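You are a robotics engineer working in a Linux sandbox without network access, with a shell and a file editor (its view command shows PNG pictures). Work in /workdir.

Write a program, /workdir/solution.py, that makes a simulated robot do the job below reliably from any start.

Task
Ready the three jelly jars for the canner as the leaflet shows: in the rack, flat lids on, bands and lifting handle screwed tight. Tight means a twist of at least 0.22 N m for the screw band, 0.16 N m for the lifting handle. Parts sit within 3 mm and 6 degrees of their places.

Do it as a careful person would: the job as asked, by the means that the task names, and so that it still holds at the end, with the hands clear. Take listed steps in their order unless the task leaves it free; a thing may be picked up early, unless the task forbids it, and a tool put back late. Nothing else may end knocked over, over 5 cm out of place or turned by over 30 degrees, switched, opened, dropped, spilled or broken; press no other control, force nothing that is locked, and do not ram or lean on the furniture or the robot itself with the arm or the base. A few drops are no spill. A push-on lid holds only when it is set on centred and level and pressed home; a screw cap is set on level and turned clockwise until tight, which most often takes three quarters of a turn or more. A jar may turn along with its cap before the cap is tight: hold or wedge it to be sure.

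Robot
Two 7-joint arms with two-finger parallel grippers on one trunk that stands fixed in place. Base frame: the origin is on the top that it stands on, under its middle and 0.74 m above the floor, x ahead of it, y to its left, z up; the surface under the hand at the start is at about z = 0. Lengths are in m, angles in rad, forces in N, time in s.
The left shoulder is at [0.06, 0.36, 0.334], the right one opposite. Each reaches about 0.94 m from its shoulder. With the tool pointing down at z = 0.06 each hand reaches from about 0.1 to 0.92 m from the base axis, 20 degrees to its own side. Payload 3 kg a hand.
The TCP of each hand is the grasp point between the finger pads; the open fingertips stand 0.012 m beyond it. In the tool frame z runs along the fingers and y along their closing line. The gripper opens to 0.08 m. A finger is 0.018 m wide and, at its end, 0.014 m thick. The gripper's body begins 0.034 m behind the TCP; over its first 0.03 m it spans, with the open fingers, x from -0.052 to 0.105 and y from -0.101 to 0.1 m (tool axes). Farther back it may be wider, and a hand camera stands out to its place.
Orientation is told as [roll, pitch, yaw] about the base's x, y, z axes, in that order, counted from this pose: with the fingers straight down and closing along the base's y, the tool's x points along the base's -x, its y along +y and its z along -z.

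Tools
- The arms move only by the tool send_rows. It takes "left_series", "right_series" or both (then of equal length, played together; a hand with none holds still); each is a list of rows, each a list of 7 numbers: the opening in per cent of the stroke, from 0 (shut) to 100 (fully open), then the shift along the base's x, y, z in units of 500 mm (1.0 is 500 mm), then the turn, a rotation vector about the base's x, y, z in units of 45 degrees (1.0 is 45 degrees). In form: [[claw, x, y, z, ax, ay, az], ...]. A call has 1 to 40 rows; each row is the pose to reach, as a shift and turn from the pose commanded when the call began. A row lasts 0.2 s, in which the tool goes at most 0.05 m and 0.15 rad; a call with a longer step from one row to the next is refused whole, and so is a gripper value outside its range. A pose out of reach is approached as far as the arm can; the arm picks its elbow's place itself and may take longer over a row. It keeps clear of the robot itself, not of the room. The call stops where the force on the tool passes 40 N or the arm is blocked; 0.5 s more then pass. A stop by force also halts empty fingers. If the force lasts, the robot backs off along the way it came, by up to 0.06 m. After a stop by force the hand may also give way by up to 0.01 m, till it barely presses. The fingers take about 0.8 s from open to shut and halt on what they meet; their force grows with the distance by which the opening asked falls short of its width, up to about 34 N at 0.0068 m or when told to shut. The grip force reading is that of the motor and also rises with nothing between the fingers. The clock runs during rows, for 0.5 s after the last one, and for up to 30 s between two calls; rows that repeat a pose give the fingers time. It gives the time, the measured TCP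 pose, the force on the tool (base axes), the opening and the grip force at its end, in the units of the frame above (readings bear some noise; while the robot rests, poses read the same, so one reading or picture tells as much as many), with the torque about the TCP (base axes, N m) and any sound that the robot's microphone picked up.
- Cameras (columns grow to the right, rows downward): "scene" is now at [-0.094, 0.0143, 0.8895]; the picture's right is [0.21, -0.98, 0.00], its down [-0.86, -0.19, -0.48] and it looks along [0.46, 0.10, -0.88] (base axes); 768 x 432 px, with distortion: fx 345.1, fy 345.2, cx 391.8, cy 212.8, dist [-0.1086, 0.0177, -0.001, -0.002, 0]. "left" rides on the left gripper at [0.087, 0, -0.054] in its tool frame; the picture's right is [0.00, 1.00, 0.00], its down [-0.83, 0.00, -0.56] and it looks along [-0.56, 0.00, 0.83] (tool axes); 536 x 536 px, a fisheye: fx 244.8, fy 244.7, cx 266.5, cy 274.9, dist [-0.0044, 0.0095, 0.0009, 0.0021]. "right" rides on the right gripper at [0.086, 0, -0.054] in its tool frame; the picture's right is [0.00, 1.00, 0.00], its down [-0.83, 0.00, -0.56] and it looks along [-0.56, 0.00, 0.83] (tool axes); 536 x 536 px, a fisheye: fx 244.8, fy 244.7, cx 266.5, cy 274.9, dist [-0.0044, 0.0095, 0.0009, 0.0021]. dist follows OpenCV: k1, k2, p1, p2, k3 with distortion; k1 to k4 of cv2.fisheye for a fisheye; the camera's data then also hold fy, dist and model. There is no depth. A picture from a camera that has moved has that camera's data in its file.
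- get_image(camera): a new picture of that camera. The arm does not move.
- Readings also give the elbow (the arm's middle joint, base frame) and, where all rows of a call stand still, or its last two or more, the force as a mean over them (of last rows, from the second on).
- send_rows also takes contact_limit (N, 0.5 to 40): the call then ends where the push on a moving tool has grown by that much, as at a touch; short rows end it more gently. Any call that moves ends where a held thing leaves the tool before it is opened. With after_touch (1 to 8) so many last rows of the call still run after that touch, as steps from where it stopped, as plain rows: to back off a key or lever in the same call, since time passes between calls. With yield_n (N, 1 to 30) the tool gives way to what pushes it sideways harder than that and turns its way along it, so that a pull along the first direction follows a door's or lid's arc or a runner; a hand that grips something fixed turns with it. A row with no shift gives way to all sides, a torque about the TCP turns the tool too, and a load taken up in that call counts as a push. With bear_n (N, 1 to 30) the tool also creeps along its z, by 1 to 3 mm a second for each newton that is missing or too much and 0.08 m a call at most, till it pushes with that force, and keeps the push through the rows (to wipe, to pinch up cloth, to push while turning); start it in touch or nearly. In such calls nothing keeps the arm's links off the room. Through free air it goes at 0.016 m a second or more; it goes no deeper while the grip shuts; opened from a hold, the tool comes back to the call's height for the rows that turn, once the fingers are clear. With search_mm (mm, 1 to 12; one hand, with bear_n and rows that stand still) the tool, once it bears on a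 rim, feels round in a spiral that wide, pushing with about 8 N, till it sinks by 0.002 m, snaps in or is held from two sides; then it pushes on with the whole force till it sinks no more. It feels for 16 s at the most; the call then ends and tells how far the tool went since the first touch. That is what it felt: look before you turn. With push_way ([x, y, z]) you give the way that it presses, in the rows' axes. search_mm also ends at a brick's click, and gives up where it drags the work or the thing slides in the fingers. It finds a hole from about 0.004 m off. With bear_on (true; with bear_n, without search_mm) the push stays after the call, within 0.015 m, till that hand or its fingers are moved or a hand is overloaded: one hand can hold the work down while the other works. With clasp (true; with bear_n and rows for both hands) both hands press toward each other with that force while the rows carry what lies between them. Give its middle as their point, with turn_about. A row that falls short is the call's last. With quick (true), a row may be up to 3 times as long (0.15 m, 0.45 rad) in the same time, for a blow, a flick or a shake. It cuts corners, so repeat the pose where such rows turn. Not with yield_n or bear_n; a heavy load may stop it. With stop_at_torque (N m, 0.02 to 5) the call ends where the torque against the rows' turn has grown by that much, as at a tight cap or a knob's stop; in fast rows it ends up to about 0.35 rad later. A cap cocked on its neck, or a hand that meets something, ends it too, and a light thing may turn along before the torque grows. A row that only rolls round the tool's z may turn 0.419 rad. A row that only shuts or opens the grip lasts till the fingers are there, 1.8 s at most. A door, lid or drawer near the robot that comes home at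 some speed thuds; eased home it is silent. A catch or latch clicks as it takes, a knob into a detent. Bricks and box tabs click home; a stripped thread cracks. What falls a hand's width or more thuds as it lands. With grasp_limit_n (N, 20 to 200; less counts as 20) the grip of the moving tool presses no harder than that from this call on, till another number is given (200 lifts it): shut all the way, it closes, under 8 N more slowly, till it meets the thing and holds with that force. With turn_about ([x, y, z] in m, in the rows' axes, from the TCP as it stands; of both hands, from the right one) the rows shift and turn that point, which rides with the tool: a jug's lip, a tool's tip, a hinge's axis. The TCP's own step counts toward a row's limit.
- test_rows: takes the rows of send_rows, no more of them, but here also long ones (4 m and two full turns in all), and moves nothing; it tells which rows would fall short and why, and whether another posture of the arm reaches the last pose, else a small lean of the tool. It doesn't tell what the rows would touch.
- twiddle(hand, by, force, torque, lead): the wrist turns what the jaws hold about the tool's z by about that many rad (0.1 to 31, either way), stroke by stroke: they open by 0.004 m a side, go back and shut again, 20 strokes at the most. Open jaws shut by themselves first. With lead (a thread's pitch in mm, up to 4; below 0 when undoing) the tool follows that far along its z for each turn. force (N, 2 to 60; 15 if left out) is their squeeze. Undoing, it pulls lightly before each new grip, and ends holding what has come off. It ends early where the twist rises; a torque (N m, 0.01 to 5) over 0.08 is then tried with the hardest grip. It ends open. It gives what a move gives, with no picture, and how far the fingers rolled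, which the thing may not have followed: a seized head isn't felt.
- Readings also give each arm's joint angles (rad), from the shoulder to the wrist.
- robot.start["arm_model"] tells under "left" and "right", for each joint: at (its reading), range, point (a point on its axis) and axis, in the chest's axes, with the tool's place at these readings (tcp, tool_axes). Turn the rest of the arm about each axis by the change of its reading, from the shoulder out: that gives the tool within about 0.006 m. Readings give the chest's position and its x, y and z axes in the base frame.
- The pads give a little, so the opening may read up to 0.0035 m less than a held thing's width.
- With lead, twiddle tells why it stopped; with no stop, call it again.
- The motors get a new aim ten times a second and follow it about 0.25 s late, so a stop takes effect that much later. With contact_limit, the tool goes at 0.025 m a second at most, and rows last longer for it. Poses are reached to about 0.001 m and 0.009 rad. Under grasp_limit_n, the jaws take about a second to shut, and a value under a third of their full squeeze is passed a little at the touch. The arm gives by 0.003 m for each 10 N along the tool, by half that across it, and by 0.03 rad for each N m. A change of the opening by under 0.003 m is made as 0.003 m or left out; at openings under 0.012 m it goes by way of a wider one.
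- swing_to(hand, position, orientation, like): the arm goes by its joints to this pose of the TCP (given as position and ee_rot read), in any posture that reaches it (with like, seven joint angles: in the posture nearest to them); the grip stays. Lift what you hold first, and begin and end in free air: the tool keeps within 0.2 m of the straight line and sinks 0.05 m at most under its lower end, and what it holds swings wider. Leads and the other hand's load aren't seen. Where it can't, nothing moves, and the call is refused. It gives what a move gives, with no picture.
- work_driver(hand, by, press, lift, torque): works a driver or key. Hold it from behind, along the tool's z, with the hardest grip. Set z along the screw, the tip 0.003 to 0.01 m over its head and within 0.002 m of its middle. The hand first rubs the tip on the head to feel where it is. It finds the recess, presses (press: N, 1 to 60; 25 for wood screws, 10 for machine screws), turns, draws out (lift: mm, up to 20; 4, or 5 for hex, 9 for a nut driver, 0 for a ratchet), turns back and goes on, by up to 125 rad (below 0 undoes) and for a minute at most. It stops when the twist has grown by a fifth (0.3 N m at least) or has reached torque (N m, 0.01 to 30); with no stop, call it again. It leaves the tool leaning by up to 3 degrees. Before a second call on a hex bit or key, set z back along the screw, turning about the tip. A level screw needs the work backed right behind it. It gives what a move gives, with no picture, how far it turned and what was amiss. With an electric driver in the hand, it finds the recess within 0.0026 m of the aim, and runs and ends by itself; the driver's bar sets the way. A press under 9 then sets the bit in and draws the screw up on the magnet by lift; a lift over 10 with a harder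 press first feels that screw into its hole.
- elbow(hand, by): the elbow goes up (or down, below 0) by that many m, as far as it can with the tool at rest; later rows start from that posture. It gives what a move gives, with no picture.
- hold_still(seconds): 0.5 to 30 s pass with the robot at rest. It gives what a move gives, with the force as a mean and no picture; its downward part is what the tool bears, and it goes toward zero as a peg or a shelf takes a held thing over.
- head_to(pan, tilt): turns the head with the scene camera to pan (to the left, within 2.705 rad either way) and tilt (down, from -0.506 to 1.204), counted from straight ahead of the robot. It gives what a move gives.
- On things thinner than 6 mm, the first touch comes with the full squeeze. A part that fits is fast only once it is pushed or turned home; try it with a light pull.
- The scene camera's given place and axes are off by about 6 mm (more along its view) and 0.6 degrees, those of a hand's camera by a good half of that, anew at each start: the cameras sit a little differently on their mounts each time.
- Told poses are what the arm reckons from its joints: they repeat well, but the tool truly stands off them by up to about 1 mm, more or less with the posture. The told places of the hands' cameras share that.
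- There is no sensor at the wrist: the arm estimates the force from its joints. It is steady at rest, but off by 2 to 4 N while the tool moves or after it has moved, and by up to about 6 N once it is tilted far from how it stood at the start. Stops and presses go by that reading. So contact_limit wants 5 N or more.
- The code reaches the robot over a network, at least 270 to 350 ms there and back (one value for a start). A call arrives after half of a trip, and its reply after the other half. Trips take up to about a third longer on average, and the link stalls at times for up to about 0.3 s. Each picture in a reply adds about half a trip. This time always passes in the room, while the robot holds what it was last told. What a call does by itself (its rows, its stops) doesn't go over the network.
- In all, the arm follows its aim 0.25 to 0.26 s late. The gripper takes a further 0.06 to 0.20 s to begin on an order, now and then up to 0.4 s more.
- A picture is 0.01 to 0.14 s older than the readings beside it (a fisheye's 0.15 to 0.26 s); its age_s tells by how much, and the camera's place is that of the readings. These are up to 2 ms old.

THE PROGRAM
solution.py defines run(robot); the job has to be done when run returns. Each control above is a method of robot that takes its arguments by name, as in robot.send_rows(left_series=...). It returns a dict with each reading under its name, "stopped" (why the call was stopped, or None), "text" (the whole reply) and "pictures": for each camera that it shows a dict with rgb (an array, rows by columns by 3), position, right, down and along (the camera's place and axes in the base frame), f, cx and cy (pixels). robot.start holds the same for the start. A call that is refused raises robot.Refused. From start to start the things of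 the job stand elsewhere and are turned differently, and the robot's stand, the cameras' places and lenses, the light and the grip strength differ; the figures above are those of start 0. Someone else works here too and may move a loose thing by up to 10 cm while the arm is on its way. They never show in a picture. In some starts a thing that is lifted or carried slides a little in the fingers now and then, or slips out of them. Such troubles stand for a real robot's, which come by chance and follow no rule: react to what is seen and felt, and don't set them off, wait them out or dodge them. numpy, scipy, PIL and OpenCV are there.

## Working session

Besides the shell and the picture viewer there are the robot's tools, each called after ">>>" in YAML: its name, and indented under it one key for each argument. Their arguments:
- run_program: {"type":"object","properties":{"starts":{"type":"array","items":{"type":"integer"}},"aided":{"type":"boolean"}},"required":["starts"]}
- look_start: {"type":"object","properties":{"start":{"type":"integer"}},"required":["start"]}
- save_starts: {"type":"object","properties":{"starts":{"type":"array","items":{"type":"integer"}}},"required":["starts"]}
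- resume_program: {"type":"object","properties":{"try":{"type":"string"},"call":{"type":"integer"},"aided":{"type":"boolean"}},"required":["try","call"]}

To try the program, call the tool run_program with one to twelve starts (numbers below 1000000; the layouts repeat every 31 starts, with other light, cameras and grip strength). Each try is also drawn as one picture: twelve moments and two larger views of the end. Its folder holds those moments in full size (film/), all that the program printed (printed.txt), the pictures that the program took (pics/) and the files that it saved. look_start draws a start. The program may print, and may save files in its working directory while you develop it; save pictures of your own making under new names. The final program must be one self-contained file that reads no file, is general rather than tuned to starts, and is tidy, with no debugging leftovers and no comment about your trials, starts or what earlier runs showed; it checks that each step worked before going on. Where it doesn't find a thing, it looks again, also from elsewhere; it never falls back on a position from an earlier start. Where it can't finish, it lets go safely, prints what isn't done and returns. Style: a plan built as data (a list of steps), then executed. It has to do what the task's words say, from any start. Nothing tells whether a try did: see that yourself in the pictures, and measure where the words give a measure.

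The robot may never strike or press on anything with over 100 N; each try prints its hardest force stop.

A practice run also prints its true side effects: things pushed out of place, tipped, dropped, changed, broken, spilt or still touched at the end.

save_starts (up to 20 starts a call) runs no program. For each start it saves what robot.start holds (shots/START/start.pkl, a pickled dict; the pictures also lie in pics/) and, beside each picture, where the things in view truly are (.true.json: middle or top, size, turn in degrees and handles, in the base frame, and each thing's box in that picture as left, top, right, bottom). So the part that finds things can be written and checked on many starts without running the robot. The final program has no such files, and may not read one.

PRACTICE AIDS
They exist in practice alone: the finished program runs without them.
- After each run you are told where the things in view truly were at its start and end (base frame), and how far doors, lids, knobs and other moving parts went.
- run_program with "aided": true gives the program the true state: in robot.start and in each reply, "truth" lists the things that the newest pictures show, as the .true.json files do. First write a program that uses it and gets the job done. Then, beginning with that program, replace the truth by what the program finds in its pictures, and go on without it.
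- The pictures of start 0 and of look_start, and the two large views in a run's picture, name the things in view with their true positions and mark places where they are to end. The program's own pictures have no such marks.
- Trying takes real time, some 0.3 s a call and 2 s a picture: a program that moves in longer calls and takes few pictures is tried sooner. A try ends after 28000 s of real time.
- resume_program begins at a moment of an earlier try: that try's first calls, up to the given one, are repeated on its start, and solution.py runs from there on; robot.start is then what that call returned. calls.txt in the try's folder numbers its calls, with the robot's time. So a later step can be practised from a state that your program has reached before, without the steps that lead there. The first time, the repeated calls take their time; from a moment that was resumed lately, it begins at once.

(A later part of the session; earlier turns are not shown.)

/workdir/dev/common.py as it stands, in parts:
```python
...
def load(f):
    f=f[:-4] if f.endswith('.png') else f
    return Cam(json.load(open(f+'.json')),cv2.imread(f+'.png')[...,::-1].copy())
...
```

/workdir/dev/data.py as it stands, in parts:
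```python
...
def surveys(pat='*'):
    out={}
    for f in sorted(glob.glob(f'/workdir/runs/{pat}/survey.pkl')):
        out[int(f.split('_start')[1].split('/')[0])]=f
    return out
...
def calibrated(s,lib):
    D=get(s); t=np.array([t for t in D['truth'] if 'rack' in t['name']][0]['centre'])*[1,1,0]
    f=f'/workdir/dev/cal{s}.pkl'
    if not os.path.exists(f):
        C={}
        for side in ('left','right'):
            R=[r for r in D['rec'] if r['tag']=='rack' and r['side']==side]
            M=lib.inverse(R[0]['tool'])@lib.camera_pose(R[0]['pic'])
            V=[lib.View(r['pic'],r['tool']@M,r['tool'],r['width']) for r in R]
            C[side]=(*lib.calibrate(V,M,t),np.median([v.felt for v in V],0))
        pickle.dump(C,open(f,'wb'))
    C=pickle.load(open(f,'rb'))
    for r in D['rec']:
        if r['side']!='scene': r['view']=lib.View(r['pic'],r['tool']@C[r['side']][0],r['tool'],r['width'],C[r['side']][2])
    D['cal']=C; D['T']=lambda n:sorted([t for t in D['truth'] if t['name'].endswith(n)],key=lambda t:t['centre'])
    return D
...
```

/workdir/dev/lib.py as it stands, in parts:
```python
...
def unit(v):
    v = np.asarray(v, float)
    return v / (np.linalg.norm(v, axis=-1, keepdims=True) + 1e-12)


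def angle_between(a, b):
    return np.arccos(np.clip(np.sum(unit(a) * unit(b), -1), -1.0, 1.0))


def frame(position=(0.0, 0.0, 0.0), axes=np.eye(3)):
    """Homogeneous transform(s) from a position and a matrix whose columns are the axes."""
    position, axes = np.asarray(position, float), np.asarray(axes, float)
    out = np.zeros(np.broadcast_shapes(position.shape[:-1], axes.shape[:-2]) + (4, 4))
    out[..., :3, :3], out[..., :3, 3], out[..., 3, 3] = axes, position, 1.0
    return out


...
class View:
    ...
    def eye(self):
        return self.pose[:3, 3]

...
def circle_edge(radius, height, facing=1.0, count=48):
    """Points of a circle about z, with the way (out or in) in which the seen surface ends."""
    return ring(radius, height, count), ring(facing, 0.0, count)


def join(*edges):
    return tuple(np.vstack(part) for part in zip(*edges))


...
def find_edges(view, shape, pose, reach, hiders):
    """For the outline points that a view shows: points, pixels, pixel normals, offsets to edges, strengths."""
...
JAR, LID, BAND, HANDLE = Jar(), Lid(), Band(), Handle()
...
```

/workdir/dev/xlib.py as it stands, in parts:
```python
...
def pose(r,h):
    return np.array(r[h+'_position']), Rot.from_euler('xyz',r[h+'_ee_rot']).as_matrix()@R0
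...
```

View /workdir/dev/a.png

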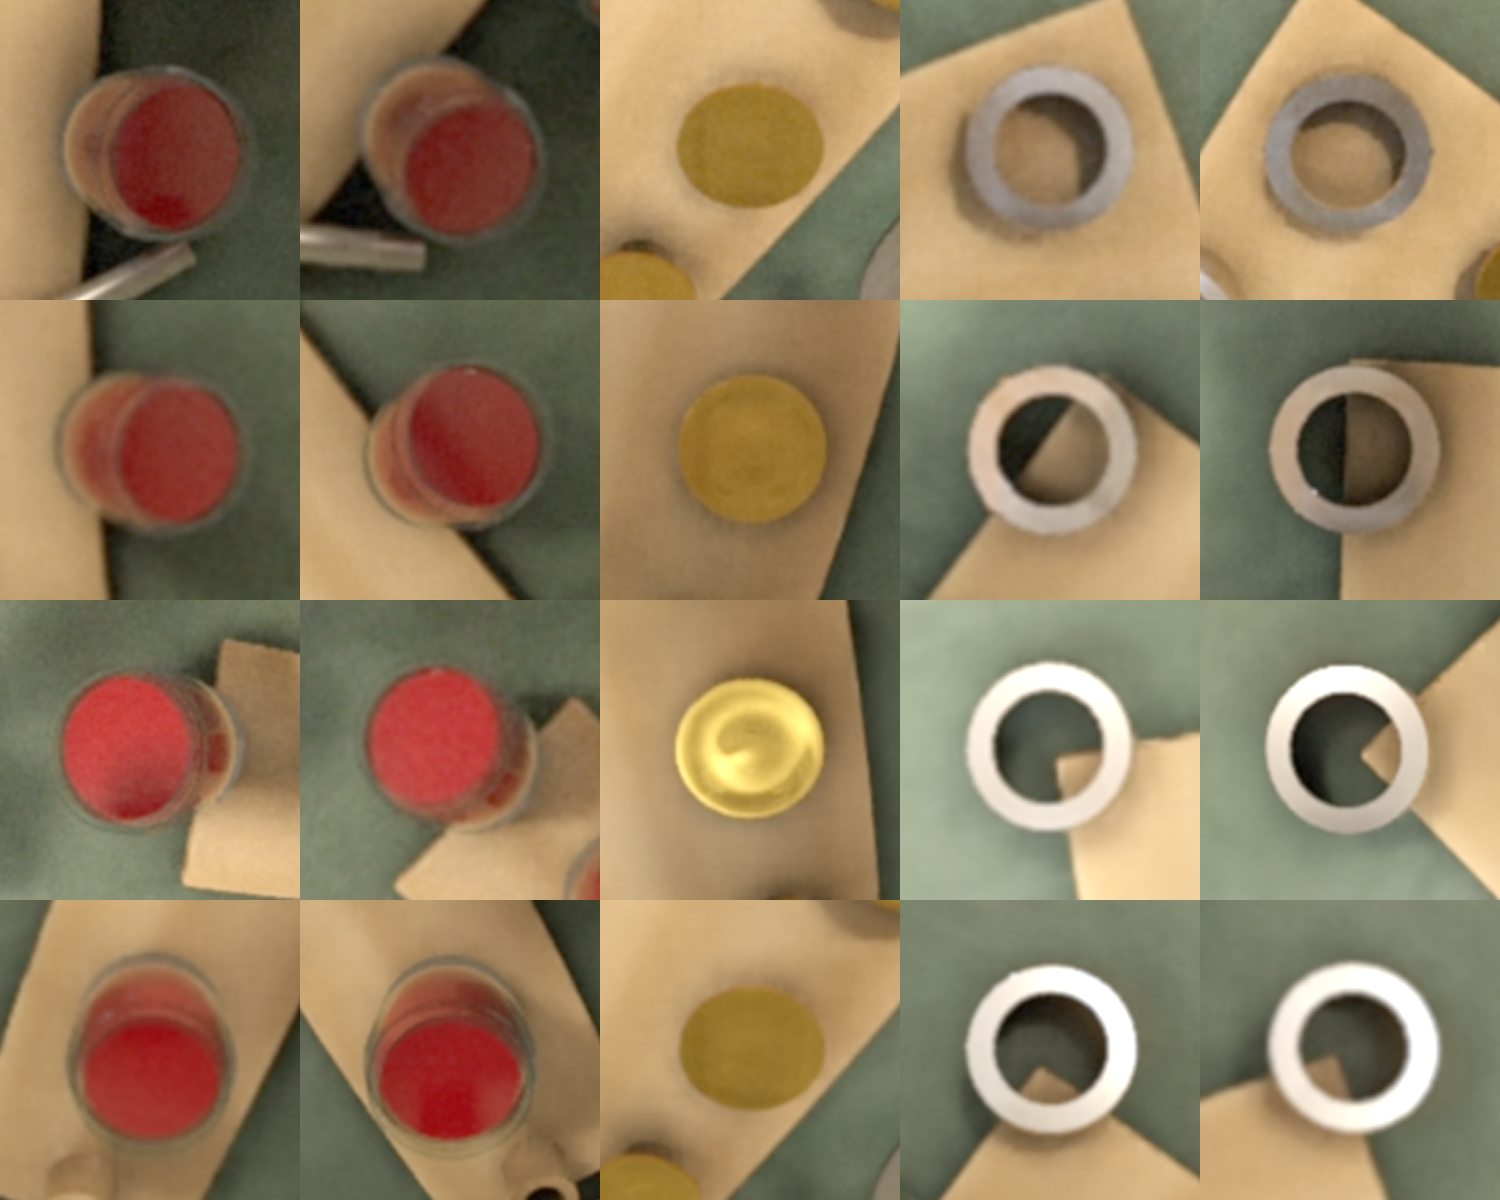

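```bash
cd /workdir; cat > dev/t3.py <<'E'
import sys; sys.path.insert(0,'dev')
from data import *
import lib
from lib import *
class Sh:
    def __init__(s,f,c): s.outline=f; s.contrast=c
def arc(r,z,near,facing=1.0):
    def f(eye):
        p,n=circle_edge(r,z,facing,60); d=unit(p[:,:2])@unit(eye[:2])
        k={'n':d>0.6,'f':d<-0.6,'s':abs(d)<0.4}[near]
        return p[k],n[k]
    return f
def measure(kind,parts,con,sel=lambda t:t['tilt']==0):
    R={k:[] for k in parts}
    for s in surveys():
        D=calibrated(s,lib); rk=D['T']('rack')[0]['centre']
        for t in D['T'](kind):
            if not sel(t): continue
            for r in D['rec']:
                if r['side']=='scene': continue
                v=r['view']; pose=frame(t['centre']); d=np.linalg.norm(v.eye-pose[:3,3])
                if d>0.27: continue
                ang=np.degrees(angle_between(v.eye-pose[:3,3],Z))
                for k,f in parts.items():
                    try: p,px,ac,off,st=find_edges(v,Sh(f,con),pose,0.003,())
                    except Exception: continue
                    g=st>0.3
                    if g.sum()>5: R[k].append((ang,np.median(off[g])*d/245*1000,g.mean()))
    for k,a in R.items():
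        a=np.array(a); print(kind,k,' '.join('[%d-%d] n%d %+.2f±%.2f (%.1f)'%(lo,hi,len(b),np.median(b[:,1]),b[:,1].std(),b[:,2].mean()) for lo,hi in((0,15),(15,30),(30,45),(45,80)) for b in [a[(a[:,0]>=lo)&(a[:,0]<hi)]] if len(b)))
if __name__=='__main__':
    measure('jar',{'far':arc(0.0197,0.0235,'f'),'side':arc(0.0197,0.0235,'s'),'near':arc(0.0197,0.031,'n'),'bot':arc(0.0235,-0.027,'n')},JAR.contrast)
    measure('lid',{'far':arc(0.0245,0.002,'f'),'side':arc(0.0245,0.0,'s'),'near':arc(0.0245,-0.0015,'n')},LID.contrast)
    measure('band',{'far':arc(0.0272,0.007,'f'),'side':arc(0.0272,0.007,'s'),'near':arc(0.0272,0.007,'n'),'ifar':arc(0.0185,0.007,'f',-1),'iside':arc(0.0185,0.007,'s',-1),'inear':arc(0.0185,0.007,'n',-1)},BAND.contrast)
E
python3 dev/t3.py; python3 - <<'E'
import json
print(json.load(open('/workdir/shots/0/pics/000_scene.true.json'))['things'])
E
```

```text
[{'name': 'canning rack', 'centre': [0.352, 0.09, 0.013], 'size': [0.172, 0.172, 0.026], 'yaw': -90.0, 'tilt': 0, 'foot_top_z': [0.0, 0.026], 'box': [368, 193, 428, 248]}, {'name': 'currant jelly jar', 'centre': [0.192, 0.352, 0.031], 'size': [0.054, 0.054, 0.062], 'yaw': -110.0, 'tilt': 0, 'foot_top_z': [0.0, 0.062], 'box': [280, 237, 304, 263]}, {'name': 'flat lid', 'centre': [0.26, -0.117, 0.029], 'size': [0.049, 0.049, 0.005], 'yaw': -89.0, 'tilt': 0, 'foot_top_z': [0.027, 0.032], 'box': [460, 251, 478, 268]}, {'name': 'currant jelly jar', 'centre': [0.323, 0.295, 0.043], 'size': [0.054, 0.054, 0.062], 'yaw': -170.0, 'tilt': 0, 'foot_top_z': [0.012, 0.074], 'box': [314, 197, 336, 223]}, {'name': 'flat lid', 'centre': [0.348, -0.116, 0.029], 'size': [0.049, 0.049, 0.005], 'yaw': -89.0, 'tilt': 0, 'foot_top_z': [0.027, 0.032], 'box': [462, 222, 480, 238]}, {'name': 'currant jelly jar', 'centre':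 [0.419, 0.275, 0.043], 'size': [0.054, 0.054, 0.062], 'yaw': -93.0, 'tilt': 0, 'foot_top_z': [0.012, 0.074], 'box': [330, 170, 351, 195]}, {'name': 'flat lid', 'centre': [0.436, -0.114, 0.029], 'size': [0.049, 0.049, 0.005], 'yaw': -89.0, 'tilt': 0, 'foot_top_z': [0.027, 0.032], 'box': [465, 195, 482, 211]}, {'name': 'lifting handle', 'centre': [0.497, 0.271, 0.072], 'size': [0.034, 0.032, 0.12], 'yaw': -93.0, 'tilt': 0, 'foot_top_z': [0.012, 0.132], 'box': [340, 139, 352, 165]}, {'name': 'screw band', 'centre': [0.224, -0.202, 0.02], 'size': [0.056, 0.056, 0.015], 'yaw': -104.0, 'tilt': 0, 'foot_top_z': [0.012, 0.027], 'box': [487, 268, 509, 291]}, {'name': 'screw band', 'centre': [0.321, -0.21, 0.02], 'size': [0.056, 0.056, 0.015], 'yaw': 9.0, 'tilt': 0, 'foot_top_z': [0.012, 0.027], 'box': [492, 237, 514, 257]}, {'name': 'screw band', 'centre': [0.473, -0.187, 0.02], 'size': [0.056, 0.056, 0.015], 'yaw': 169.0, 'tilt': 0, 'foot_top_z': [0.012, 0.027], 'box': [488, 190, 508, 208]}, {'name': 'yellow t-shirt', 'centre': [0.537, -0.385, 0.006], 'corners': [[0.7, -0.292, 0.003], [0.375, -0.289, 0.009], [0.371, -0.509, 0.002], [0.703, -0.509, 0.002]], 'top_z': 0.019, 'own_corners': [[0.371, -0.509, 0.002], [0.703, -0.509, 0.002], [0.605, -0.406, 0.005], [0.468, -0.401, 0.005]], 'lies_open': 0.51, 'neck': [0.537, -0.485, 0.006], 'box': [527, 148, 604, 253]}, {'name': 'canning leaflet', 'centre': [0.638, 0.119, 0.133], 'size': [0.42, 0.193, 0.265], 'yaw': -91.0, 'tilt': 0, 'foot_top_z': [0.0, 0.265], 'box': [336, 55, 491, 178]}, {'name': 'lid board', 'centre': [0.349, -0.159, 0.014], 'size': [0.17, 0.26, 0.027], 'yaw': -89.0, 'tilt': 0, 'foot_top_z': [0.0, 0.027], 'box': [450, 192, 515, 286]}, {'name': 'jar board', 'centre': [0.367, 0.278, 0.02], 'size': [0.1, 0.3, 0.04], 'yaw':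 -93.0, 'tilt': 0, 'foot_top_z': [0.0, 0.04], 'box': [303, 159, 367, 255]}]bash:  3218 Killed                     python3 dev/t3.py
```

```bash
cd /workdir; free -m; cat /sys/fs/cgroup/memory.max 2>/dev/null; df -h /workdir | tail -1; du -sh runs; sed -i 's/^    D=get(s); t=np/    import gc; gc.collect()\n    D=get(s); t=np/' dev/data.py; python3 dev/t3.py
```

```text
               total        used        free      shared  buff/cache   available
Mem:            3984         235        3849          13          49        3749
Swap:              0           0           0
/dev/vda        252G  1.9G   80G   3% /
402M	runs
jar far [0-15] n7 +1.26±0.74 (1.0) [15-30] n13 +0.77±0.54 (1.0) [30-45] n8 +0.91±0.47 (0.9) [45-80] n4 +1.03±0.60 (1.0)
jar side [0-15] n7 +1.73±0.58 (0.9) [15-30] n14 +0.89±0.39 (1.0) [30-45] n9 +0.66±0.35 (1.0) [45-80] n6 -0.15±0.85 (1.0)
jar near [0-15] n7 +0.92±0.49 (1.0) [15-30] n14 +0.30±0.72 (1.0) [30-45] n10 +0.44±0.40 (1.0) [45-80] n5 +0.28±0.60 (1.0)
jar bot [0-15] n7 +0.04±1.06 (1.0) [15-30] n15 -0.89±1.01 (0.9) [30-45] n16 -0.58±0.63 (0.9) [45-80] n10 -1.87±0.85 (0.9)
lid far [0-15] n6 +0.32±0.45 (1.0) [15-30] n22 +0.07±0.78 (1.0) [30-45] n52 +0.16±0.76 (1.0) [45-80] n20 +0.56±0.86 (1.0)
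lid side [0-15] n6 +0.55±0.45 (1.0) [15-30] n25 +0.08±0.46 (1.0) [30-45] n59 +0.11±0.37 (1.0) [45-80] n24 +0.09±0.34 (1.0)
lid near [0-15] n6 +0.51±0.31 (1.0) [15-30] n26 -0.09±0.60 (1.0) [30-45] n65 -0.71±0.74 (1.0) [45-80] n29 -0.60±0.77 (1.0)
band far [0-15] n19 -0.48±0.56 (1.0) [15-30] n37 -0.02±0.83 (1.0) [30-45] n13 +0.07±0.43 (1.0) [45-80] n1 +0.05±0.00 (1.0)
band side [0-15] n19 +0.03±0.17 (1.0) [15-30] n37 +0.14±0.43 (1.0) [30-45] n17 +0.29±0.59 (1.0) [45-80] n2 +0.47±1.34 (1.0)
band near [0-15] n19 +0.40±0.54 (1.0) [15-30] n37 +0.36±0.70 (1.0) [30-45] n19 +0.43±0.53 (1.0) [45-80] n1 +0.55±0.00 (1.0)
band ifar [0-15] n19 +0.57±0.51 (1.0) [15-30] n37 +0.53±0.75 (1.0) [30-45] n14 +0.55±0.49 (1.0) [45-80] n1 +0.97±0.00 (1.0)
band iside [0-15] n19 +0.16±0.16 (1.0) [15-30] n37 +0.20±0.28 (1.0) [30-45] n17 +0.17±0.27 (1.0) [45-80] n1 +0.34±0.00 (1.0)
band inear [0-15] n19 -0.47±0.61 (1.0) [15-30] n37 -0.16±0.63 (1.0) [30-45] n18 -0.08±0.56 (1.0) [45-80] n1 +0.28±0.00 (1.0)
```

```bash
cd /workdir; cat dev/xlib.py; for r in 009 010 013 014; do echo "=== $r"; sed -n '/^def run/,$p' runs/${r}_start0/solution.py | head -70; done
```

```text
import numpy as np, os, sys, time, pickle
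from scipy.spatial.transform import Rotation as Rot
R0=np.diag([-1.,1,-1])
def pose(r,h):
    return np.array(r[h+'_position']), Rot.from_euler('xyz',r[h+'_ee_rot']).as_matrix()@R0
def ori(yaw=0,pitch=0,roll=0):
    return Rot.from_euler('ZYX',[yaw,pitch,roll],degrees=True).as_matrix()@R0
class X:
    def __init__(s,robot):
        s.robot=robot; s.r=robot.start; s.g={'left':100,'right':100}; s.n=0
        if 'left_position' not in s.r: s.r=robot.hold_still(seconds=0.5)
    def log(s,tag,h):
        r=s.r
        print(tag,h,r['clock'],r[h+'_position'],r[h+'_ee_rot'],'F',r[h+'_force'],'T',r[h+'_ft_torque'],'w',r[h+'_grip_width'],r[h+'_grip_force'],[l[:110] for l in r['text'].split('\n') if not l.startswith(('left','right','chest','head','clock'))] or '')
    def move(s,h,p,R=None,g=None,v=0.045,hold=1,**kw):
        p0,Rc=pose(s.r,h)
        if R is None: R=Rc
        if g is not None: s.g[h]=g
        d=np.array(p)-p0; w=Rot.from_matrix(R@Rc.T).as_rotvec()
        n=max(1,int(np.ceil(max(np.linalg.norm(d)/v,np.linalg.norm(w)/0.14))))
        n=min(n,39)
        rows=[[s.g[h],*(d*k/n/0.5),*(w*k/n/(np.pi/4))] for k in range(1,n+1)]
        rows+=[rows[-1]]*hold
        s.r=s.robot.send_rows(**{h+'_series':[[float(x) for x in r] for r in rows]},**kw)
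        s.log('move',h)
    def rows(s,h,rows,**kw):
        s.r=s.robot.send_rows(**{h+'_series':[[float(x) for x in r] for r in rows]},**kw); s.log('rows',h)
    def rel(s,h,d,**kw): s.move(h,pose(s.r,h)[0]+d,**kw)
    def grip(s,h,g,**kw):
        s.g[h]=g; s.rows(h,[[g,0,0,0,0,0,0]]*2,**kw)
    def pic(s,c):
        r=s.robot.get_image(camera=c); s.truth=r.get('truth'); return r
    def show(s,*names):
        for t in s.truth or []:
            if any(n in t['name'] for n in names): print('   T',t['name'],t['centre'],t['yaw'],t['tilt'],{k:v for k,v in t.items() if k not in('name','centre','yaw','tilt','size','foot_top_z','box')} or '')
def quiet():
    sys.stdout=open('log.txt','w',buffering=1)

def near(x,c,r=0.03):
    print('   T',' | '.join('%s %s y%d t%d'%(t['name'].split()[-1],t['centre'],t['yaw'],t['tilt']) for t in x.truth if 'yaw' in t and (np.hypot(t['centre'][0]-c[0],t['centre'][1]-c[1])<r or 'rack' in t['name'])))
def relyaw(x,c,a='band',b='jar',r=0.03):
    T=x.r.get('truth') or []
    f=lambda n:[t for t in T if t['name'].split()[-1]==n and np.hypot(t['centre'][0]-c[0],t['centre'][1]-c[1])<r]
    A,B=f(a),f(b)
    if not A or not B: return 'none'
    return '%s y%d %s y%d z%.3f rel %d'%(b,B[0]['yaw'],a,A[0]['yaw'],A[0]['centre'][2],(A[0]['yaw']-B[0]['yaw'])%360)
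=== 009
def run(robot):
    quiet()
    x=X(robot); x.g['right']=0
    c=[0.4085,0.095]
    def turn(a,n,g,**kw):
        z=pose(x.r,'right')[1][:,2]
        x.rows('right',[[g,0,0,0,*(z*a*(i+1)/n/(np.pi/4))] for i in range(n)],**kw)
    x.grip('right',90)
    x.rel('right',[0,0,0.03]); 
    x.move('right',[*c,0.069],ori(100)); x.move('right',[*c,0.069],ori(100)); x.grip('right',0)
    x.rows('right',[[0,0,0,0,0,0,0]]*8,bear_n=20); x.pic('right'); near(x,c)
    for i in range(6):
        print('tilt',i+1)
        x.rows('right',[[0,0,0,0,0,-0.025*(k+1)/3/(np.pi/4),0] for k in range(3)],bear_n=20,turn_about=[0,0,-0.055])
        turn(0.06,3,0,bear_n=20)
        turn(0.06,3,0,bear_n=20)
        x.pic('right'); near(x,c)
    x.grip('right',90); x.pic('right'); near(x,c)
=== 010
def run(robot):
    quiet()
    x=X(robot); x.g['right']=90
    c=[0.408,0.094]
    def turn(a,n,g,**kw):
        z=pose(x.r,'right')[1][:,2]
        x.rows('right',[[g,0,0,0,*(z*a*(i+1)/n/(np.pi/4))] for i in range(n)],**kw)
    x.rel('right',[0,0,0.03]); 
    x.move('right',[*c,0.068],ori(30)); x.move('right',[*c,0.068],ori(30)); x.grip('right',0)
    x.rel('right',[0,0,0.1]); c=[0.36,0.0]; x.move('right',[*c,0.3],ori(30)); x.pic('right'); near(x,c)
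    RL=np.array([[0,0,-1],[1,0,0],[0,-1,0]],float).T
    e=Rot.from_matrix(RL@R0.T).as_euler('xyz')
    x.r=robot.swing_to(hand='left',position=[0.36,0.12,0.25],orientation=[float(v) for v in e]); x.log('swing','left'); print(x.r['left_joint angles'])
    x.move('left',[0.36,0.002,0.25],RL,g=100); x.grip('left',0); x.pic('left'); near(x,c)
    for i in range(16):
        turn(-0.05 if i<6 else 0.05,2,0)
        print('      L',x.r['left_ft_torque'],x.r['left_ee_rot']); x.pic('left'); near(x,c)
    for i in range(14):
        turn(0.05,2,0)
        print('      L',x.r['left_ft_torque'],x.r['left_ee_rot']); x.pic('left'); near(x,c)
=== 013
def run(robot):
    quiet()
    x=X(robot); x.g['right']=0
    c=np.array([0.357,0.099]); h='left'
    def turn(a,n,g,d=(0,0,0),**kw):
        z=pose(x.r,h)[1][:,2]; d=np.array(d)
        x.rows(h,[[g,*(d*(i+1)/n/0.5),*(z*a*(i+1)/n/(np.pi/4))] for i in range(n)],**kw)
        r=x.r; rk=[t for t in r['truth'] if 'rack' in t['name']][0]; hd=[t for t in r['truth'] if 'handle' in t['name']]
        print(a,np.round(d,4),kw,r[h+'_position'],r[h+'_ee_rot'],r[h+'_force'],r[h+'_ft_torque'][2],relyaw(x,c,'handle','rack'),rk['centre'][:2],hd and (hd[0]['centre'],hd[0]['tilt']),[l[:150] for l in r['text'].split('\n') if not l.startswith(('left','right','chest','head','clock','stops so'))] or '')
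    x.grip('right',90); x.rel('right',[0,0,0.1]); x.move('right',[0.42,-0.3,0.3],ori())
    x.log=lambda *a:None
    x.move(h,[0.497,0.271,0.2],ori(-3),g=70); x.move(h,[0.497,0.271,0.122],ori(-3)); x.grip(h,0)
    x.rel(h,[0,0,0.1]); x.move(h,[*(c+[0.002,0]),0.22],ori(120)); x.move(h,[*(c+[0.002,0]),0.15],ori(120)); x.move(h,[*(c+[0.002,0]),0.145],ori(120)); x.pic(h)
    for k in range(5): turn(0,2,0,d=[0,0,-0.002])
    x.pic(h)
    turn(0,8,0,bear_n=8); x.pic(h)
    turn(0,8,0,bear_n=8,search_mm=5); x.pic(h)
    for j in range(3):
        for k in range(5): turn(0.8,4,0,bear_n=15)
        z=pose(x.r,h)[0]
        turn(0,2,70); turn(0,2,70,d=[0,0,0.006]); x.move(h,z,ori(120+5*j)); x.move(h,z,ori(120+5*j)); x.grip(h,0)
    x.pic(h)
=== 014
def run(robot):
    quiet()
    x=X(robot); x.log=lambda *a:None
    c=np.array([0.359,0.097]); h='left'; x.g[h]=70
    def turn(a,n,g,d=(0,0,0),**kw):
        z=np.array([0,0,-1.]); d=np.array(d)
        x.rows(h,[[g,*(d*(i+1)/n/0.5),*(z*a*(i+1)/n/(np.pi/4))] for i in range(n)],**kw)
        r=x.r; rk=[t for t in r['truth'] if 'rack' in t['name']][0]; hd=[t for t in r['truth'] if 'handle' in t['name']]
        print(a,kw,r[h+'_position'],r[h+'_ee_rot'],r[h+'_force'],r[h+'_ft_torque'][2],r[h+'_grip_width'],r[h+'_joint angles'][6],relyaw(x,c,'handle','rack'),rk['centre'][:2],[l[:150] for l in r['text'].split('\n') if not l.startswith(('left','right','chest','head','clock','stops so'))] or '')
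    turn(0,2,70); x.move(h,[*c,0.125],ori(110)); x.move(h,[*c,0.125],ori(110)); turn(-4.5,12,70)
    for j in range(3):
        x.grip(h,0)
        for k in range(6): turn(0.75,3,0,bear_n=15)
        if j==2: 
            turn(-0.75,3,0,bear_n=15); turn(0.75,3,0,bear_n=15)
        turn(0,2,70); turn(-4.5,12,70,d=[0,0,0.005])
    x.pic(h)
```

```bash
cd /workdir; for r in 007 008 015; do echo "=== $r"; sed -n '/^def run/,$p' runs/${r}_start0/solution.py | head -34; cut -c1-230 runs/${r}_start0/log.txt | tail -42; done
```

```text
=== 007
def run(robot):
    quiet()
    x=X(robot); x.g['right']=90
    c=[0.4055,0.091]
    x.rel('right',[0,0,0.02]); 
    x.move('right',[*c,0.072],ori(50)); x.move('right',[*c,0.072],ori(50))
    for i in range(3):
        x.r=robot.hold_still(seconds=1); x.log('hold','right')
    print(x.r['text'][-300:])
    def turn(a,n,g,**kw):
        x.rows('right',[[g,0,0,0,0,0,-a*(i+1)/n/(np.pi/4)] for i in range(n)],**kw)
    print('free air')
    for t in (0.03,0.06,0.1,0.15):
        print(t); turn(0.2,10,90,stop_at_torque=t)
    x.move('right',[*c,0.072],ori(50)); x.grip('right',0)
    x.rows('right',[[0,0,0,0,0,0,0]]*8,bear_n=30); x.pic('right'); near(x,c)
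    for t in (0.1,0.15,0.2,0.25,0.3,0.4):
        print('thr',t)
        turn(-0.02,2,0,bear_n=30)
        turn(0.2,10,0,bear_n=30,stop_at_torque=t)
        x.r=robot.hold_still(seconds=1); x.log('hold','right')
        x.pic('right'); near(x,c)
0.03
rows right 164.5 [0.4057, 0.0915, 0.0716] [-0.002, -0.002, 0.674] F [0.1, -0.3, 1.4] T [0.08, -0.14, -0.11] w 0.0714 0.1 
0.06
rows right 165.8 [0.4058, 0.0914, 0.0715] [-0.002, -0.002, 0.652] F [0.2, -0.5, 1.2] T [0.15, -0.1, -0.06] w 0.0714 0.0 ['stopped in row 3 (right hand): the torque grew by the amount asked; the commanded pose is now the measured o
0.1
rows right 167.9 [0.4063, 0.091, 0.0714] [-0.002, -0.002, 0.552] F [-0.3, 0.5, 0.9] T [0.03, -0.15, 0.1] w 0.0714 0.1 ['stopped in row 6 (right hand): the torque grew by the amount asked; the commanded pose is now the measured one
0.15
rows right 170.7 [0.4061, 0.091, 0.0713] [-0.002, -0.002, 0.351] F [0.8, -0.9, 0.5] T [0.34, 0.0, -0.04] w 0.0714 0.0 
move right 172.6 [0.4057, 0.0913, 0.0723] [-0.002, 0.0, 0.874] F [0.7, -0.5, 0.5] T [0.17, 0.08, 0.02] w 0.0714 0.0 
rows right 174.7 [0.4057, 0.0913, 0.0721] [-0.003, 0.0, 0.873] F [0.7, -0.4, 0.6] T [0.17, 0.07, 0.02] w 0.0546 33.6 
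rows right 177.1 [0.4068, 0.092, 0.0701] [0.005, -0.007, 0.873] F [-6.3, -6.6, 29.2] T [0.33, 0.3, -0.13] w 0.0546 34.4 
   T rack [0.353, 0.091, 0.013] y-90 t0 | jar [0.406, 0.092, 0.034] y-96 t1 | lid [0.407, 0.092, 0.065] y-91 t1 | band [0.407, 0.092, 0.064] y-96 t1
thr 0.1
rows right 178.8 [0.4067, 0.0921, 0.07] [0.003, -0.009, 0.89] F [-5.1, -6.3, 30.5] T [0.32, 0.22, -0.1] w 0.0542 33.3 
rows right 182.1 [0.4068, 0.0921, 0.0699] [0.003, -0.005, 0.696] F [-5.7, -6.7, 30.2] T [0.05, 0.09, -0.02] w 0.0542 34.0 
hold right 183.9 [0.4069, 0.0922, 0.0698] [0.004, -0.007, 0.696] F [-4.8, -5.6, 28.2] T [0.04, -0.01, -0.08] w 0.0542 33.6 
   T rack [0.353, 0.091, 0.013] y-90 t0 | jar [0.406, 0.092, 0.034] y-96 t0 | lid [0.407, 0.092, 0.065] y-91 t0 | band [0.407, 0.092, 0.064] y-106 t0
thr 0.15
rows right 185.6 [0.407, 0.0922, 0.0699] [0.005, -0.006, 0.716] F [-6.7, -4.6, 29.0] T [-0.18, -0.2, -0.2] w 0.0542 34.5 
rows right 189.0 [0.407, 0.0921, 0.0699] [0.002, -0.007, 0.531] F [-2.9, -0.2, 2.9] T [-0.07, -0.27, 0.1] w 0.0542 34.2 ['stopped in row 10 (right hand): the torque grew by the amount asked; the commanded pose is now the measured 
hold right 190.8 [0.4069, 0.0922, 0.0699] [0.002, -0.007, 0.531] F [-2.1, -0.1, 2.0] T [-0.06, -0.29, 0.09] w 0.0542 33.9 
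   T rack [0.354, 0.091, 0.013] y-90 t0 | jar [0.406, 0.092, 0.034] y-95 t0 | lid [0.407, 0.092, 0.065] y-90 t0 | band [0.407, 0.092, 0.064] y-116 t0
thr 0.2
rows right 192.5 [0.4073, 0.0923, 0.0697] [0.004, -0.003, 0.552] F [-8.1, -7.3, 26.8] T [-0.11, -0.17, -0.06] w 0.0542 34.2 
rows right 195.3 [0.4076, 0.0927, 0.0696] [0.003, -0.009, 0.356] F [-6.9, -8.1, 30.4] T [-0.31, 0.13, 0.0] w 0.0542 33.4 
hold right 197.2 [0.4076, 0.0928, 0.0696] [0.001, -0.01, 0.356] F [-6.5, -7.6, 30.9] T [-0.33, 0.03, 0.02] w 0.0542 34.3 
   T rack [0.354, 0.092, 0.013] y-90 t0 | jar [0.407, 0.093, 0.034] y-95 t0 | lid [0.408, 0.093, 0.065] y-90 t0 | band [0.407, 0.093, 0.064] y-126 t0
thr 0.25
rows right 198.9 [0.4076, 0.0929, 0.0696] [0.002, -0.011, 0.366] F [-6.2, -7.7, 30.5] T [-0.34, 0.11, -0.11] w 0.0542 34.1 
rows right 201.8 [0.4078, 0.093, 0.0695] [0.0, -0.01, 0.175] F [-5.9, -8.5, 27.8] T [0.18, 0.03, -0.1] w 0.0542 34.1 
hold right 203.6 [0.4079, 0.0931, 0.0695] [0.0, -0.01, 0.175] F [-5.3, -7.3, 26.9] T [0.1, -0.1, -0.1] w 0.0542 34.2 
   T rack [0.354, 0.092, 0.013] y-90 t0 | jar [0.407, 0.093, 0.034] y-95 t0 | lid [0.408, 0.093, 0.065] y-90 t0 | band [0.407, 0.093, 0.064] y-136 t0
thr 0.3
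rows right 205.3 [0.408, 0.0931, 0.0696] [0.002, -0.009, 0.19] F [-6.7, -6.5, 29.1] T [0.0, -0.22, -0.22] w 0.0542 33.7 
rows right 208.2 [0.4079, 0.0932, 0.0694] [0.0, -0.01, -0.011] F [-5.8, -7.9, 29.7] T [-0.21, 0.13, -0.15] w 0.0542 33.6 
hold right 210.0 [0.4081, 0.0934, 0.0693] [0.0, -0.012, -0.011] F [-5.5, -7.4, 29.5] T [-0.21, 0.13, -0.15] w 0.0542 34.2 
   T rack [0.355, 0.092, 0.013] y-90 t0 | jar [0.407, 0.093, 0.034] y-95 t0 | lid [0.408, 0.093, 0.065] y-91 t0 | band [0.407, 0.094, 0.064] y-147 t0
thr 0.4
rows right 211.7 [0.4082, 0.0934, 0.0693] [0.001, -0.01, 0.011] F [-5.8, -5.2, 29.2] T [-0.13, -0.04, -0.23] w 0.0542 33.8 
rows right 215.0 [0.4083, 0.0932, 0.0691] [0.003, -0.01, -0.188] F [-5.1, -4.3, 30.9] T [-0.39, 0.32, -0.07] w 0.0542 33.5 
hold right 216.8 [0.4083, 0.0933, 0.0691] [0.002, -0.01, -0.19] F [-4.8, -4.0, 30.5] T [-0.35, 0.31, -0.09] w 0.0542 34.1 
   T rack [0.355, 0.092, 0.013] y-90 t0 | jar [0.408, 0.094, 0.034] y-95 t0 | lid [0.408, 0.093, 0.065] y-91 t0 | band [0.408, 0.094, 0.063] y-157 t0
=== 008
def run(robot):
    quiet()
    x=X(robot); x.g['right']=0
    c=[0.408,0.094]
    def turn(a,n,g,**kw):
        x.rows('right',[[g,0,0,0,0,0,-a*(i+1)/n/(np.pi/4)] for i in range(n)],**kw)
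    for i in range(8):
        turn(0.2,5,0,bear_n=30)
        x.pic('right'); near(x,c)
    x.grip('right',90)
    x.rel('right',[0,0,0.02]); 
    x.move('right',[*c,0.071],ori(50)); x.move('right',[*c,0.071],ori(50)); x.grip('right',0)
    x.rows('right',[[0,0,0,0,0,0,0]]*8,bear_n=30); x.pic('right'); near(x,c)
    for i in range(10):
        turn(0.2,5,0,bear_n=30)
        x.pic('right'); near(x,c)
   T rack [0.355, 0.092, 0.013] y-90 t0 | jar [0.408, 0.094, 0.034] y-95 t0 | lid [0.408, 0.094, 0.065] y-91 t0 | band [0.408, 0.094, 0.063] y-168 t0
rows right 221.7 [0.4083, 0.0933, 0.0687] [0.002, -0.009, -0.586] F [-6.7, -3.9, 30.6] T [-0.29, -0.02, -0.1] w 0.0542 33.8 
   T rack [0.355, 0.092, 0.013] y-90 t0 | jar [0.408, 0.094, 0.034] y-95 t0 | lid [0.408, 0.094, 0.065] y-91 t0 | band [0.408, 0.094, 0.063] y-180 t0
rows right 224.0 [0.4083, 0.0934, 0.0686] [0.0, -0.008, -0.787] F [-5.1, -5.3, 29.6] T [-0.02, -0.03, 0.08] w 0.0542 33.7 
   T rack [0.355, 0.092, 0.013] y-90 t0 | jar [0.408, 0.094, 0.034] y-95 t0 | lid [0.408, 0.094, 0.065] y-91 t0 | band [0.408, 0.094, 0.063] y169 t0
rows right 226.3 [0.4085, 0.0933, 0.0684] [0.0, -0.009, -0.986] F [-5.8, -5.0, 30.1] T [0.03, 0.38, 0.03] w 0.0542 33.9 
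   T rack [0.355, 0.092, 0.013] y-90 t0 | jar [0.408, 0.094, 0.034] y-95 t0 | lid [0.409, 0.094, 0.065] y-91 t0 | band [0.408, 0.094, 0.063] y158 t0
rows right 228.7 [0.4084, 0.0933, 0.0682] [0.0, -0.009, -1.187] F [-5.3, -5.0, 29.3] T [-0.12, -0.08, -0.06] w 0.0542 34.2 
   T rack [0.355, 0.093, 0.013] y-89 t0 | jar [0.408, 0.094, 0.034] y-96 t0 | lid [0.409, 0.094, 0.065] y-91 t0 | band [0.408, 0.094, 0.063] y146 t0
rows right 231.0 [0.4084, 0.0933, 0.0681] [0.0, -0.009, -1.386] F [-6.5, -4.3, 30.1] T [-0.12, 0.19, -0.05] w 0.0542 33.3 
   T rack [0.355, 0.093, 0.013] y-89 t0 | jar [0.408, 0.094, 0.034] y-96 t0 | lid [0.409, 0.094, 0.065] y-91 t0 | band [0.408, 0.094, 0.062] y135 t0
rows right 233.4 [0.4084, 0.0934, 0.0679] [0.0, -0.007, -1.59] F [-6.2, -4.5, 30.4] T [-0.09, 0.03, -0.03] w 0.0542 34.2 
   T rack [0.355, 0.093, 0.013] y-89 t0 | jar [0.408, 0.094, 0.034] y-96 t0 | lid [0.409, 0.094, 0.065] y-91 t0 | band [0.408, 0.094, 0.062] y123 t0
rows right 235.8 [0.4082, 0.0935, 0.0678] [0.0, -0.007, -1.789] F [-6.2, -4.5, 29.7] T [-0.24, 0.02, 0.01] w 0.0542 33.5 
   T rack [0.355, 0.093, 0.013] y-89 t0 | jar [0.408, 0.094, 0.034] y-96 t0 | lid [0.409, 0.094, 0.065] y-91 t0 | band [0.408, 0.094, 0.062] y112 t0
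rows right 238.2 [0.4082, 0.0937, 0.0678] [0.002, -0.005, -1.789] F [-0.9, -0.2, 0.3] T [0.0, -0.13, -0.06] w 0.0724 0.2 
move right 239.5 [0.4071, 0.0923, 0.076] [0.0, -0.005, -1.789] F [-0.2, -0.7, 0.3] T [0.17, 0.05, -0.27] w 0.0724 0.1 
move right 244.5 [0.4078, 0.0942, 0.0711] [0.004, -0.003, 0.876] F [0.5, -0.7, 0.4] T [0.2, 0.06, -0.08] w 0.0724 0.1 
move right 245.8 [0.4082, 0.0934, 0.071] [-0.002, 0.0, 0.868] F [-0.2, -0.6, 0.6] T [0.06, 0.06, -0.13] w 0.0724 0.1 
rows right 247.7 [0.4081, 0.0935, 0.0711] [-0.002, 0.0, 0.868] F [-0.3, -0.5, 0.7] T [0.07, 0.07, -0.15] w 0.0549 33.7 
rows right 250.1 [0.4094, 0.0957, 0.0671] [0.01, -0.009, 0.867] F [-3.9, -3.3, 30.3] T [0.16, 0.2, -0.12] w 0.0546 33.2 
   T rack [0.355, 0.093, 0.013] y-89 t0 | jar [0.408, 0.095, 0.034] y-95 t0 | lid [0.408, 0.094, 0.065] y-90 t0 | band [0.408, 0.095, 0.062] y109 t0
rows right 252.4 [0.4097, 0.0956, 0.067] [0.01, -0.009, 0.668] F [-3.5, -4.5, 30.4] T [0.27, 0.26, -0.07] w 0.0546 33.5 
   T rack [0.356, 0.093, 0.013] y-89 t0 | jar [0.408, 0.095, 0.034] y-95 t0 | lid [0.408, 0.094, 0.065] y-90 t0 | band [0.408, 0.095, 0.062] y98 t0
rows right 254.7 [0.41, 0.0957, 0.0669] [0.012, -0.007, 0.47] F [-3.9, -3.8, 29.6] T [0.32, 0.21, 0.18] w 0.0546 32.9 
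   T rack [0.356, 0.093, 0.013] y-89 t0 | jar [0.408, 0.095, 0.034] y-95 t0 | lid [0.408, 0.095, 0.065] y-90 t0 | band [0.408, 0.095, 0.062] y86 t0
rows right 257.0 [0.4103, 0.0956, 0.0668] [0.012, -0.003, 0.272] F [-2.4, -6.3, 30.1] T [0.4, -0.01, -0.13] w 0.0546 32.7 
   T rack [0.356, 0.093, 0.013] y-89 t0 | jar [0.408, 0.095, 0.034] y-95 t1 | lid [0.408, 0.095, 0.065] y-90 t1 | band [0.408, 0.095, 0.062] y74 t1
rows right 259.4 [0.4097, 0.0953, 0.0666] [0.014, 0.0, 0.08] F [-4.1, -8.2, 30.6] T [0.48, 0.08, 0.12] w 0.0546 32.3 
   T rack [0.356, 0.093, 0.013] y-89 t0 | jar [0.408, 0.095, 0.034] y-99 t1 | lid [0.408, 0.095, 0.065] y-94 t1 | band [0.408, 0.095, 0.062] y63 t1
rows right 261.7 [0.4105, 0.0949, 0.0664] [0.016, 0.002, -0.124] F [-3.7, -7.4, 29.0] T [0.18, -0.24, 0.09] w 0.0546 32.8 
   T rack [0.356, 0.093, 0.013] y-89 t0 | jar [0.408, 0.095, 0.034] y-110 t1 | lid [0.408, 0.095, 0.065] y-105 t1 | band [0.408, 0.095, 0.062] y52 t1
rows right 264.1 [0.4097, 0.0945, 0.0664] [0.014, -0.003, -0.321] F [-4.4, -6.6, 28.8] T [0.22, -0.15, 0.11] w 0.0546 32.8 
   T rack [0.356, 0.094, 0.013] y-89 t0 | jar [0.408, 0.095, 0.034] y-121 t0 | lid [0.407, 0.095, 0.065] y-116 t0 | band [0.408, 0.095, 0.062] y40 t0
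rows right 266.4 [0.4102, 0.0943, 0.0664] [0.012, 0.002, -0.527] F [-4.8, -7.5, 30.9] T [0.3, -0.15, 0.12] w 0.0546 33.2 
   T rack [0.356, 0.094, 0.013] y-90 t0 | jar [0.408, 0.095, 0.034] y-133 t1 | lid [0.408, 0.096, 0.065] y-128 t1 | band [0.408, 0.096, 0.062] y28 t1
rows right 268.7 [0.4098, 0.0943, 0.0664] [0.012, 0.0, -0.728] F [-3.9, -7.1, 27.0] T [0.18, -0.17, 0.16] w 0.0546 32.4 
   T rack [0.356, 0.094, 0.013] y-90 t0 | jar [0.408, 0.096, 0.034] y-144 t1 | lid [0.408, 0.096, 0.065] y-139 t1 | band [0.408, 0.096, 0.062] y17 t1
rows right 271.0 [0.4095, 0.0941, 0.0664] [0.014, 0.002, -0.923] F [-6.2, -8.1, 31.6] T [0.31, -0.56, 0.09] w 0.0546 33.2 
   T rack [0.356, 0.094, 0.013] y-90 t0 | jar [0.408, 0.096, 0.034] y-155 t1 | lid [0.408, 0.096, 0.065] y-151 t1 | band [0.408, 0.096, 0.062] y6 t1
rows right 273.4 [0.41, 0.0942, 0.0664] [0.012, 0.005, -1.124] F [-4.6, -7.3, 27.2] T [0.36, -0.46, 0.2] w 0.0546 33.0 
   T rack [0.356, 0.095, 0.013] y-90 t0 | jar [0.409, 0.096, 0.034] y-166 t1 | lid [0.409, 0.096, 0.065] y-162 t1 | band [0.409, 0.096, 0.062] y-6 t1
=== 015
def run(robot):
    quiet()
    x=X(robot); x.log=lambda *a:None
    c=np.array([0.359,0.097]); h='left'; x.g[h]=70
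    def turn(a,n,g,d=(0,0,0),**kw):
        z=np.array([0,0,-1.]); d=np.array(d)
        x.rows(h,[[g,*(d*(i+1)/n/0.5),*(z*a*(i+1)/n/(np.pi/4))] for i in range(n)],**kw)
        r=x.r; rk=[t for t in r['truth'] if 'rack' in t['name']][0]; hd=[t for t in r['truth'] if 'handle' in t['name']]
        print(a,kw,r[h+'_position'],r[h+'_ee_rot'],r[h+'_force'],r[h+'_ft_torque'][2],r[h+'_grip_width'],r[h+'_joint angles'][6],relyaw(x,c,'handle','rack'),rk['centre'][:2],[l[:150] for l in r['text'].split('\n') if not l.startswith(('left','right','chest','head','clock','stops so'))] or '')
    for j in range(2):
        x.grip(h,0)
        for k in range(6): turn(0.75,3,0,bear_n=20,stop_at_torque=0.3)
        if j==1:
            turn(-0.75,3,0,bear_n=20); turn(0.75,3,0,bear_n=20)
            break
        a=0.87-x.r[h+'_joint angles'][6]
        turn(0,2,70); turn(-a,12,70,d=[0,0,0.005])
0.75 {'bear_n': 20, 'stop_at_torque': 0.3} [0.3594, 0.0972, 0.1228] [0.002, -0.005, -0.611] [-4.5, 5.6, 21.7] 0.03 0.0329 0.117 rack y-90 handle y-64 z0.073 rel 26 [0.36, 0.097] 
0.75 {'bear_n': 20, 'stop_at_torque': 0.3} [0.3596, 0.0977, 0.1228] [0.002, -0.007, -1.363] [-5.7, 5.1, 18.3] -0.16 0.0329 -0.651 rack y-90 handle y-107 z0.073 rel 343 [0.36, 0.097] 
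0.75 {'bear_n': 20, 'stop_at_torque': 0.3} [0.3601, 0.0975, 0.1227] [0.002, -0.007, -2.114] [-2.1, 5.2, 18.8] -0.17 0.0329 -1.408 rack y-90 handle y-151 z0.073 rel 299 [0.36, 0.097] 
0.75 {'bear_n': 20, 'stop_at_torque': 0.3} [0.3606, 0.0971, 0.1223] [0.0, -0.005, -2.861] [-1.9, 7.3, 21.7] 0.05 0.0329 -2.147 rack y-90 handle y167 z0.073 rel 257 [0.36, 0.097] 
0.75 {'bear_n': 20, 'stop_at_torque': 0.3} [0.3606, 0.0967, 0.1221] [0.002, -0.002, 2.67] [-1.0, 3.6, 17.9] -0.13 0.0329 -2.89 rack y-90 handle y123 z0.072 rel 213 [0.36, 0.097] 
0.75 {'bear_n': 20, 'stop_at_torque': 0.3} [0.3602, 0.0959, 0.1221] [0.0, 0.002, 1.922] [-1.9, 2.4, 18.4] -0.13 0.0325 -3.637 rack y-90 handle y80 z0.072 rel 170 [0.36, 0.097] 
0 {} [0.36, 0.0961, 0.122] [0.0, 0.002, 1.922] [0.8, 1.2, 0.0] -0.12 0.0556 -3.637 rack y-90 handle y80 z0.072 rel 170 [0.36, 0.097] 
-4.507 {} [0.3594, 0.0967, 0.1206] [0.003, -0.007, 0.15] [0.5, 0.6, 1.6] 0.13 0.0556 0.899 rack y-90 handle y80 z0.072 rel 170 [0.36, 0.097] 
0.75 {'bear_n': 20, 'stop_at_torque': 0.3} [0.3595, 0.0972, 0.1204] [0.005, -0.005, -0.6] [-5.2, 6.5, 19.1] 0.08 0.0322 0.14 rack y-90 handle y38 z0.072 rel 128 [0.36, 0.097] 
0.75 {'bear_n': 20, 'stop_at_torque': 0.3} [0.361, 0.0961, 0.1201] [0.005, -0.009, -1.093] [-1.3, 0.9, 1.7] 0.01 0.0318 -0.354 rack y-109 handle y10 z0.072 rel 119 [0.361, 0.096] ['stopped in row 3 (left hand): the torque grew by 
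0.75 {'bear_n': 20, 'stop_at_torque': 0.3} [0.3627, 0.0947, 0.12] [0.007, -0.011, -1.26] [-0.5, 1.1, -0.2] -0.02 0.0318 -0.522 rack y-119 handle y1 z0.072 rel 120 [0.363, 0.094] ['stopped in row 3 (left hand): the torque grew by t
0.75 {'bear_n': 20, 'stop_at_torque': 0.3} [0.3652, 0.0929, 0.12] [0.011, -0.012, -1.539] [0.8, 1.6, 1.2] 0.1 0.0318 -0.799 rack y-136 handle y-15 z0.072 rel 121 [0.365, 0.092] ['stopped in row 3 (left hand): the torque grew by th
0.75 {'bear_n': 20, 'stop_at_torque': 0.3} [0.3669, 0.0911, 0.1202] [0.012, -0.012, -1.822] [-1.3, 1.5, 0.7] 0.17 0.0318 -1.086 rack y-152 handle y-31 z0.072 rel 121 [0.367, 0.091] ['stopped in row 3 (left hand): the torque grew b
0.75 {'bear_n': 20, 'stop_at_torque': 0.3} [0.3691, 0.0891, 0.1199] [0.014, -0.012, -2.152] [-0.5, 1.2, 1.0] 0.24 0.0318 -1.417 rack y-172 handle y-50 z0.072 rel 122 [0.368, 0.089] ['stopped in row 3 (left hand): the torque grew b
-0.75 {'bear_n': 20} [0.3697, 0.0885, 0.1198] [0.016, -0.012, -1.409] [-4.1, 4.2, 18.4] -0.03 0.0318 -0.641 rack y-172 handle y-8 z0.072 rel 164 [0.37, 0.088] 
0.75 {'bear_n': 20} [0.37, 0.0884, 0.1196] [0.015, -0.012, -2.147] [-2.2, 2.7, 17.2] 0.3 0.0318 -1.408 rack y-172 handle y-50 z0.072 rel 122 [0.37, 0.088] 
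```

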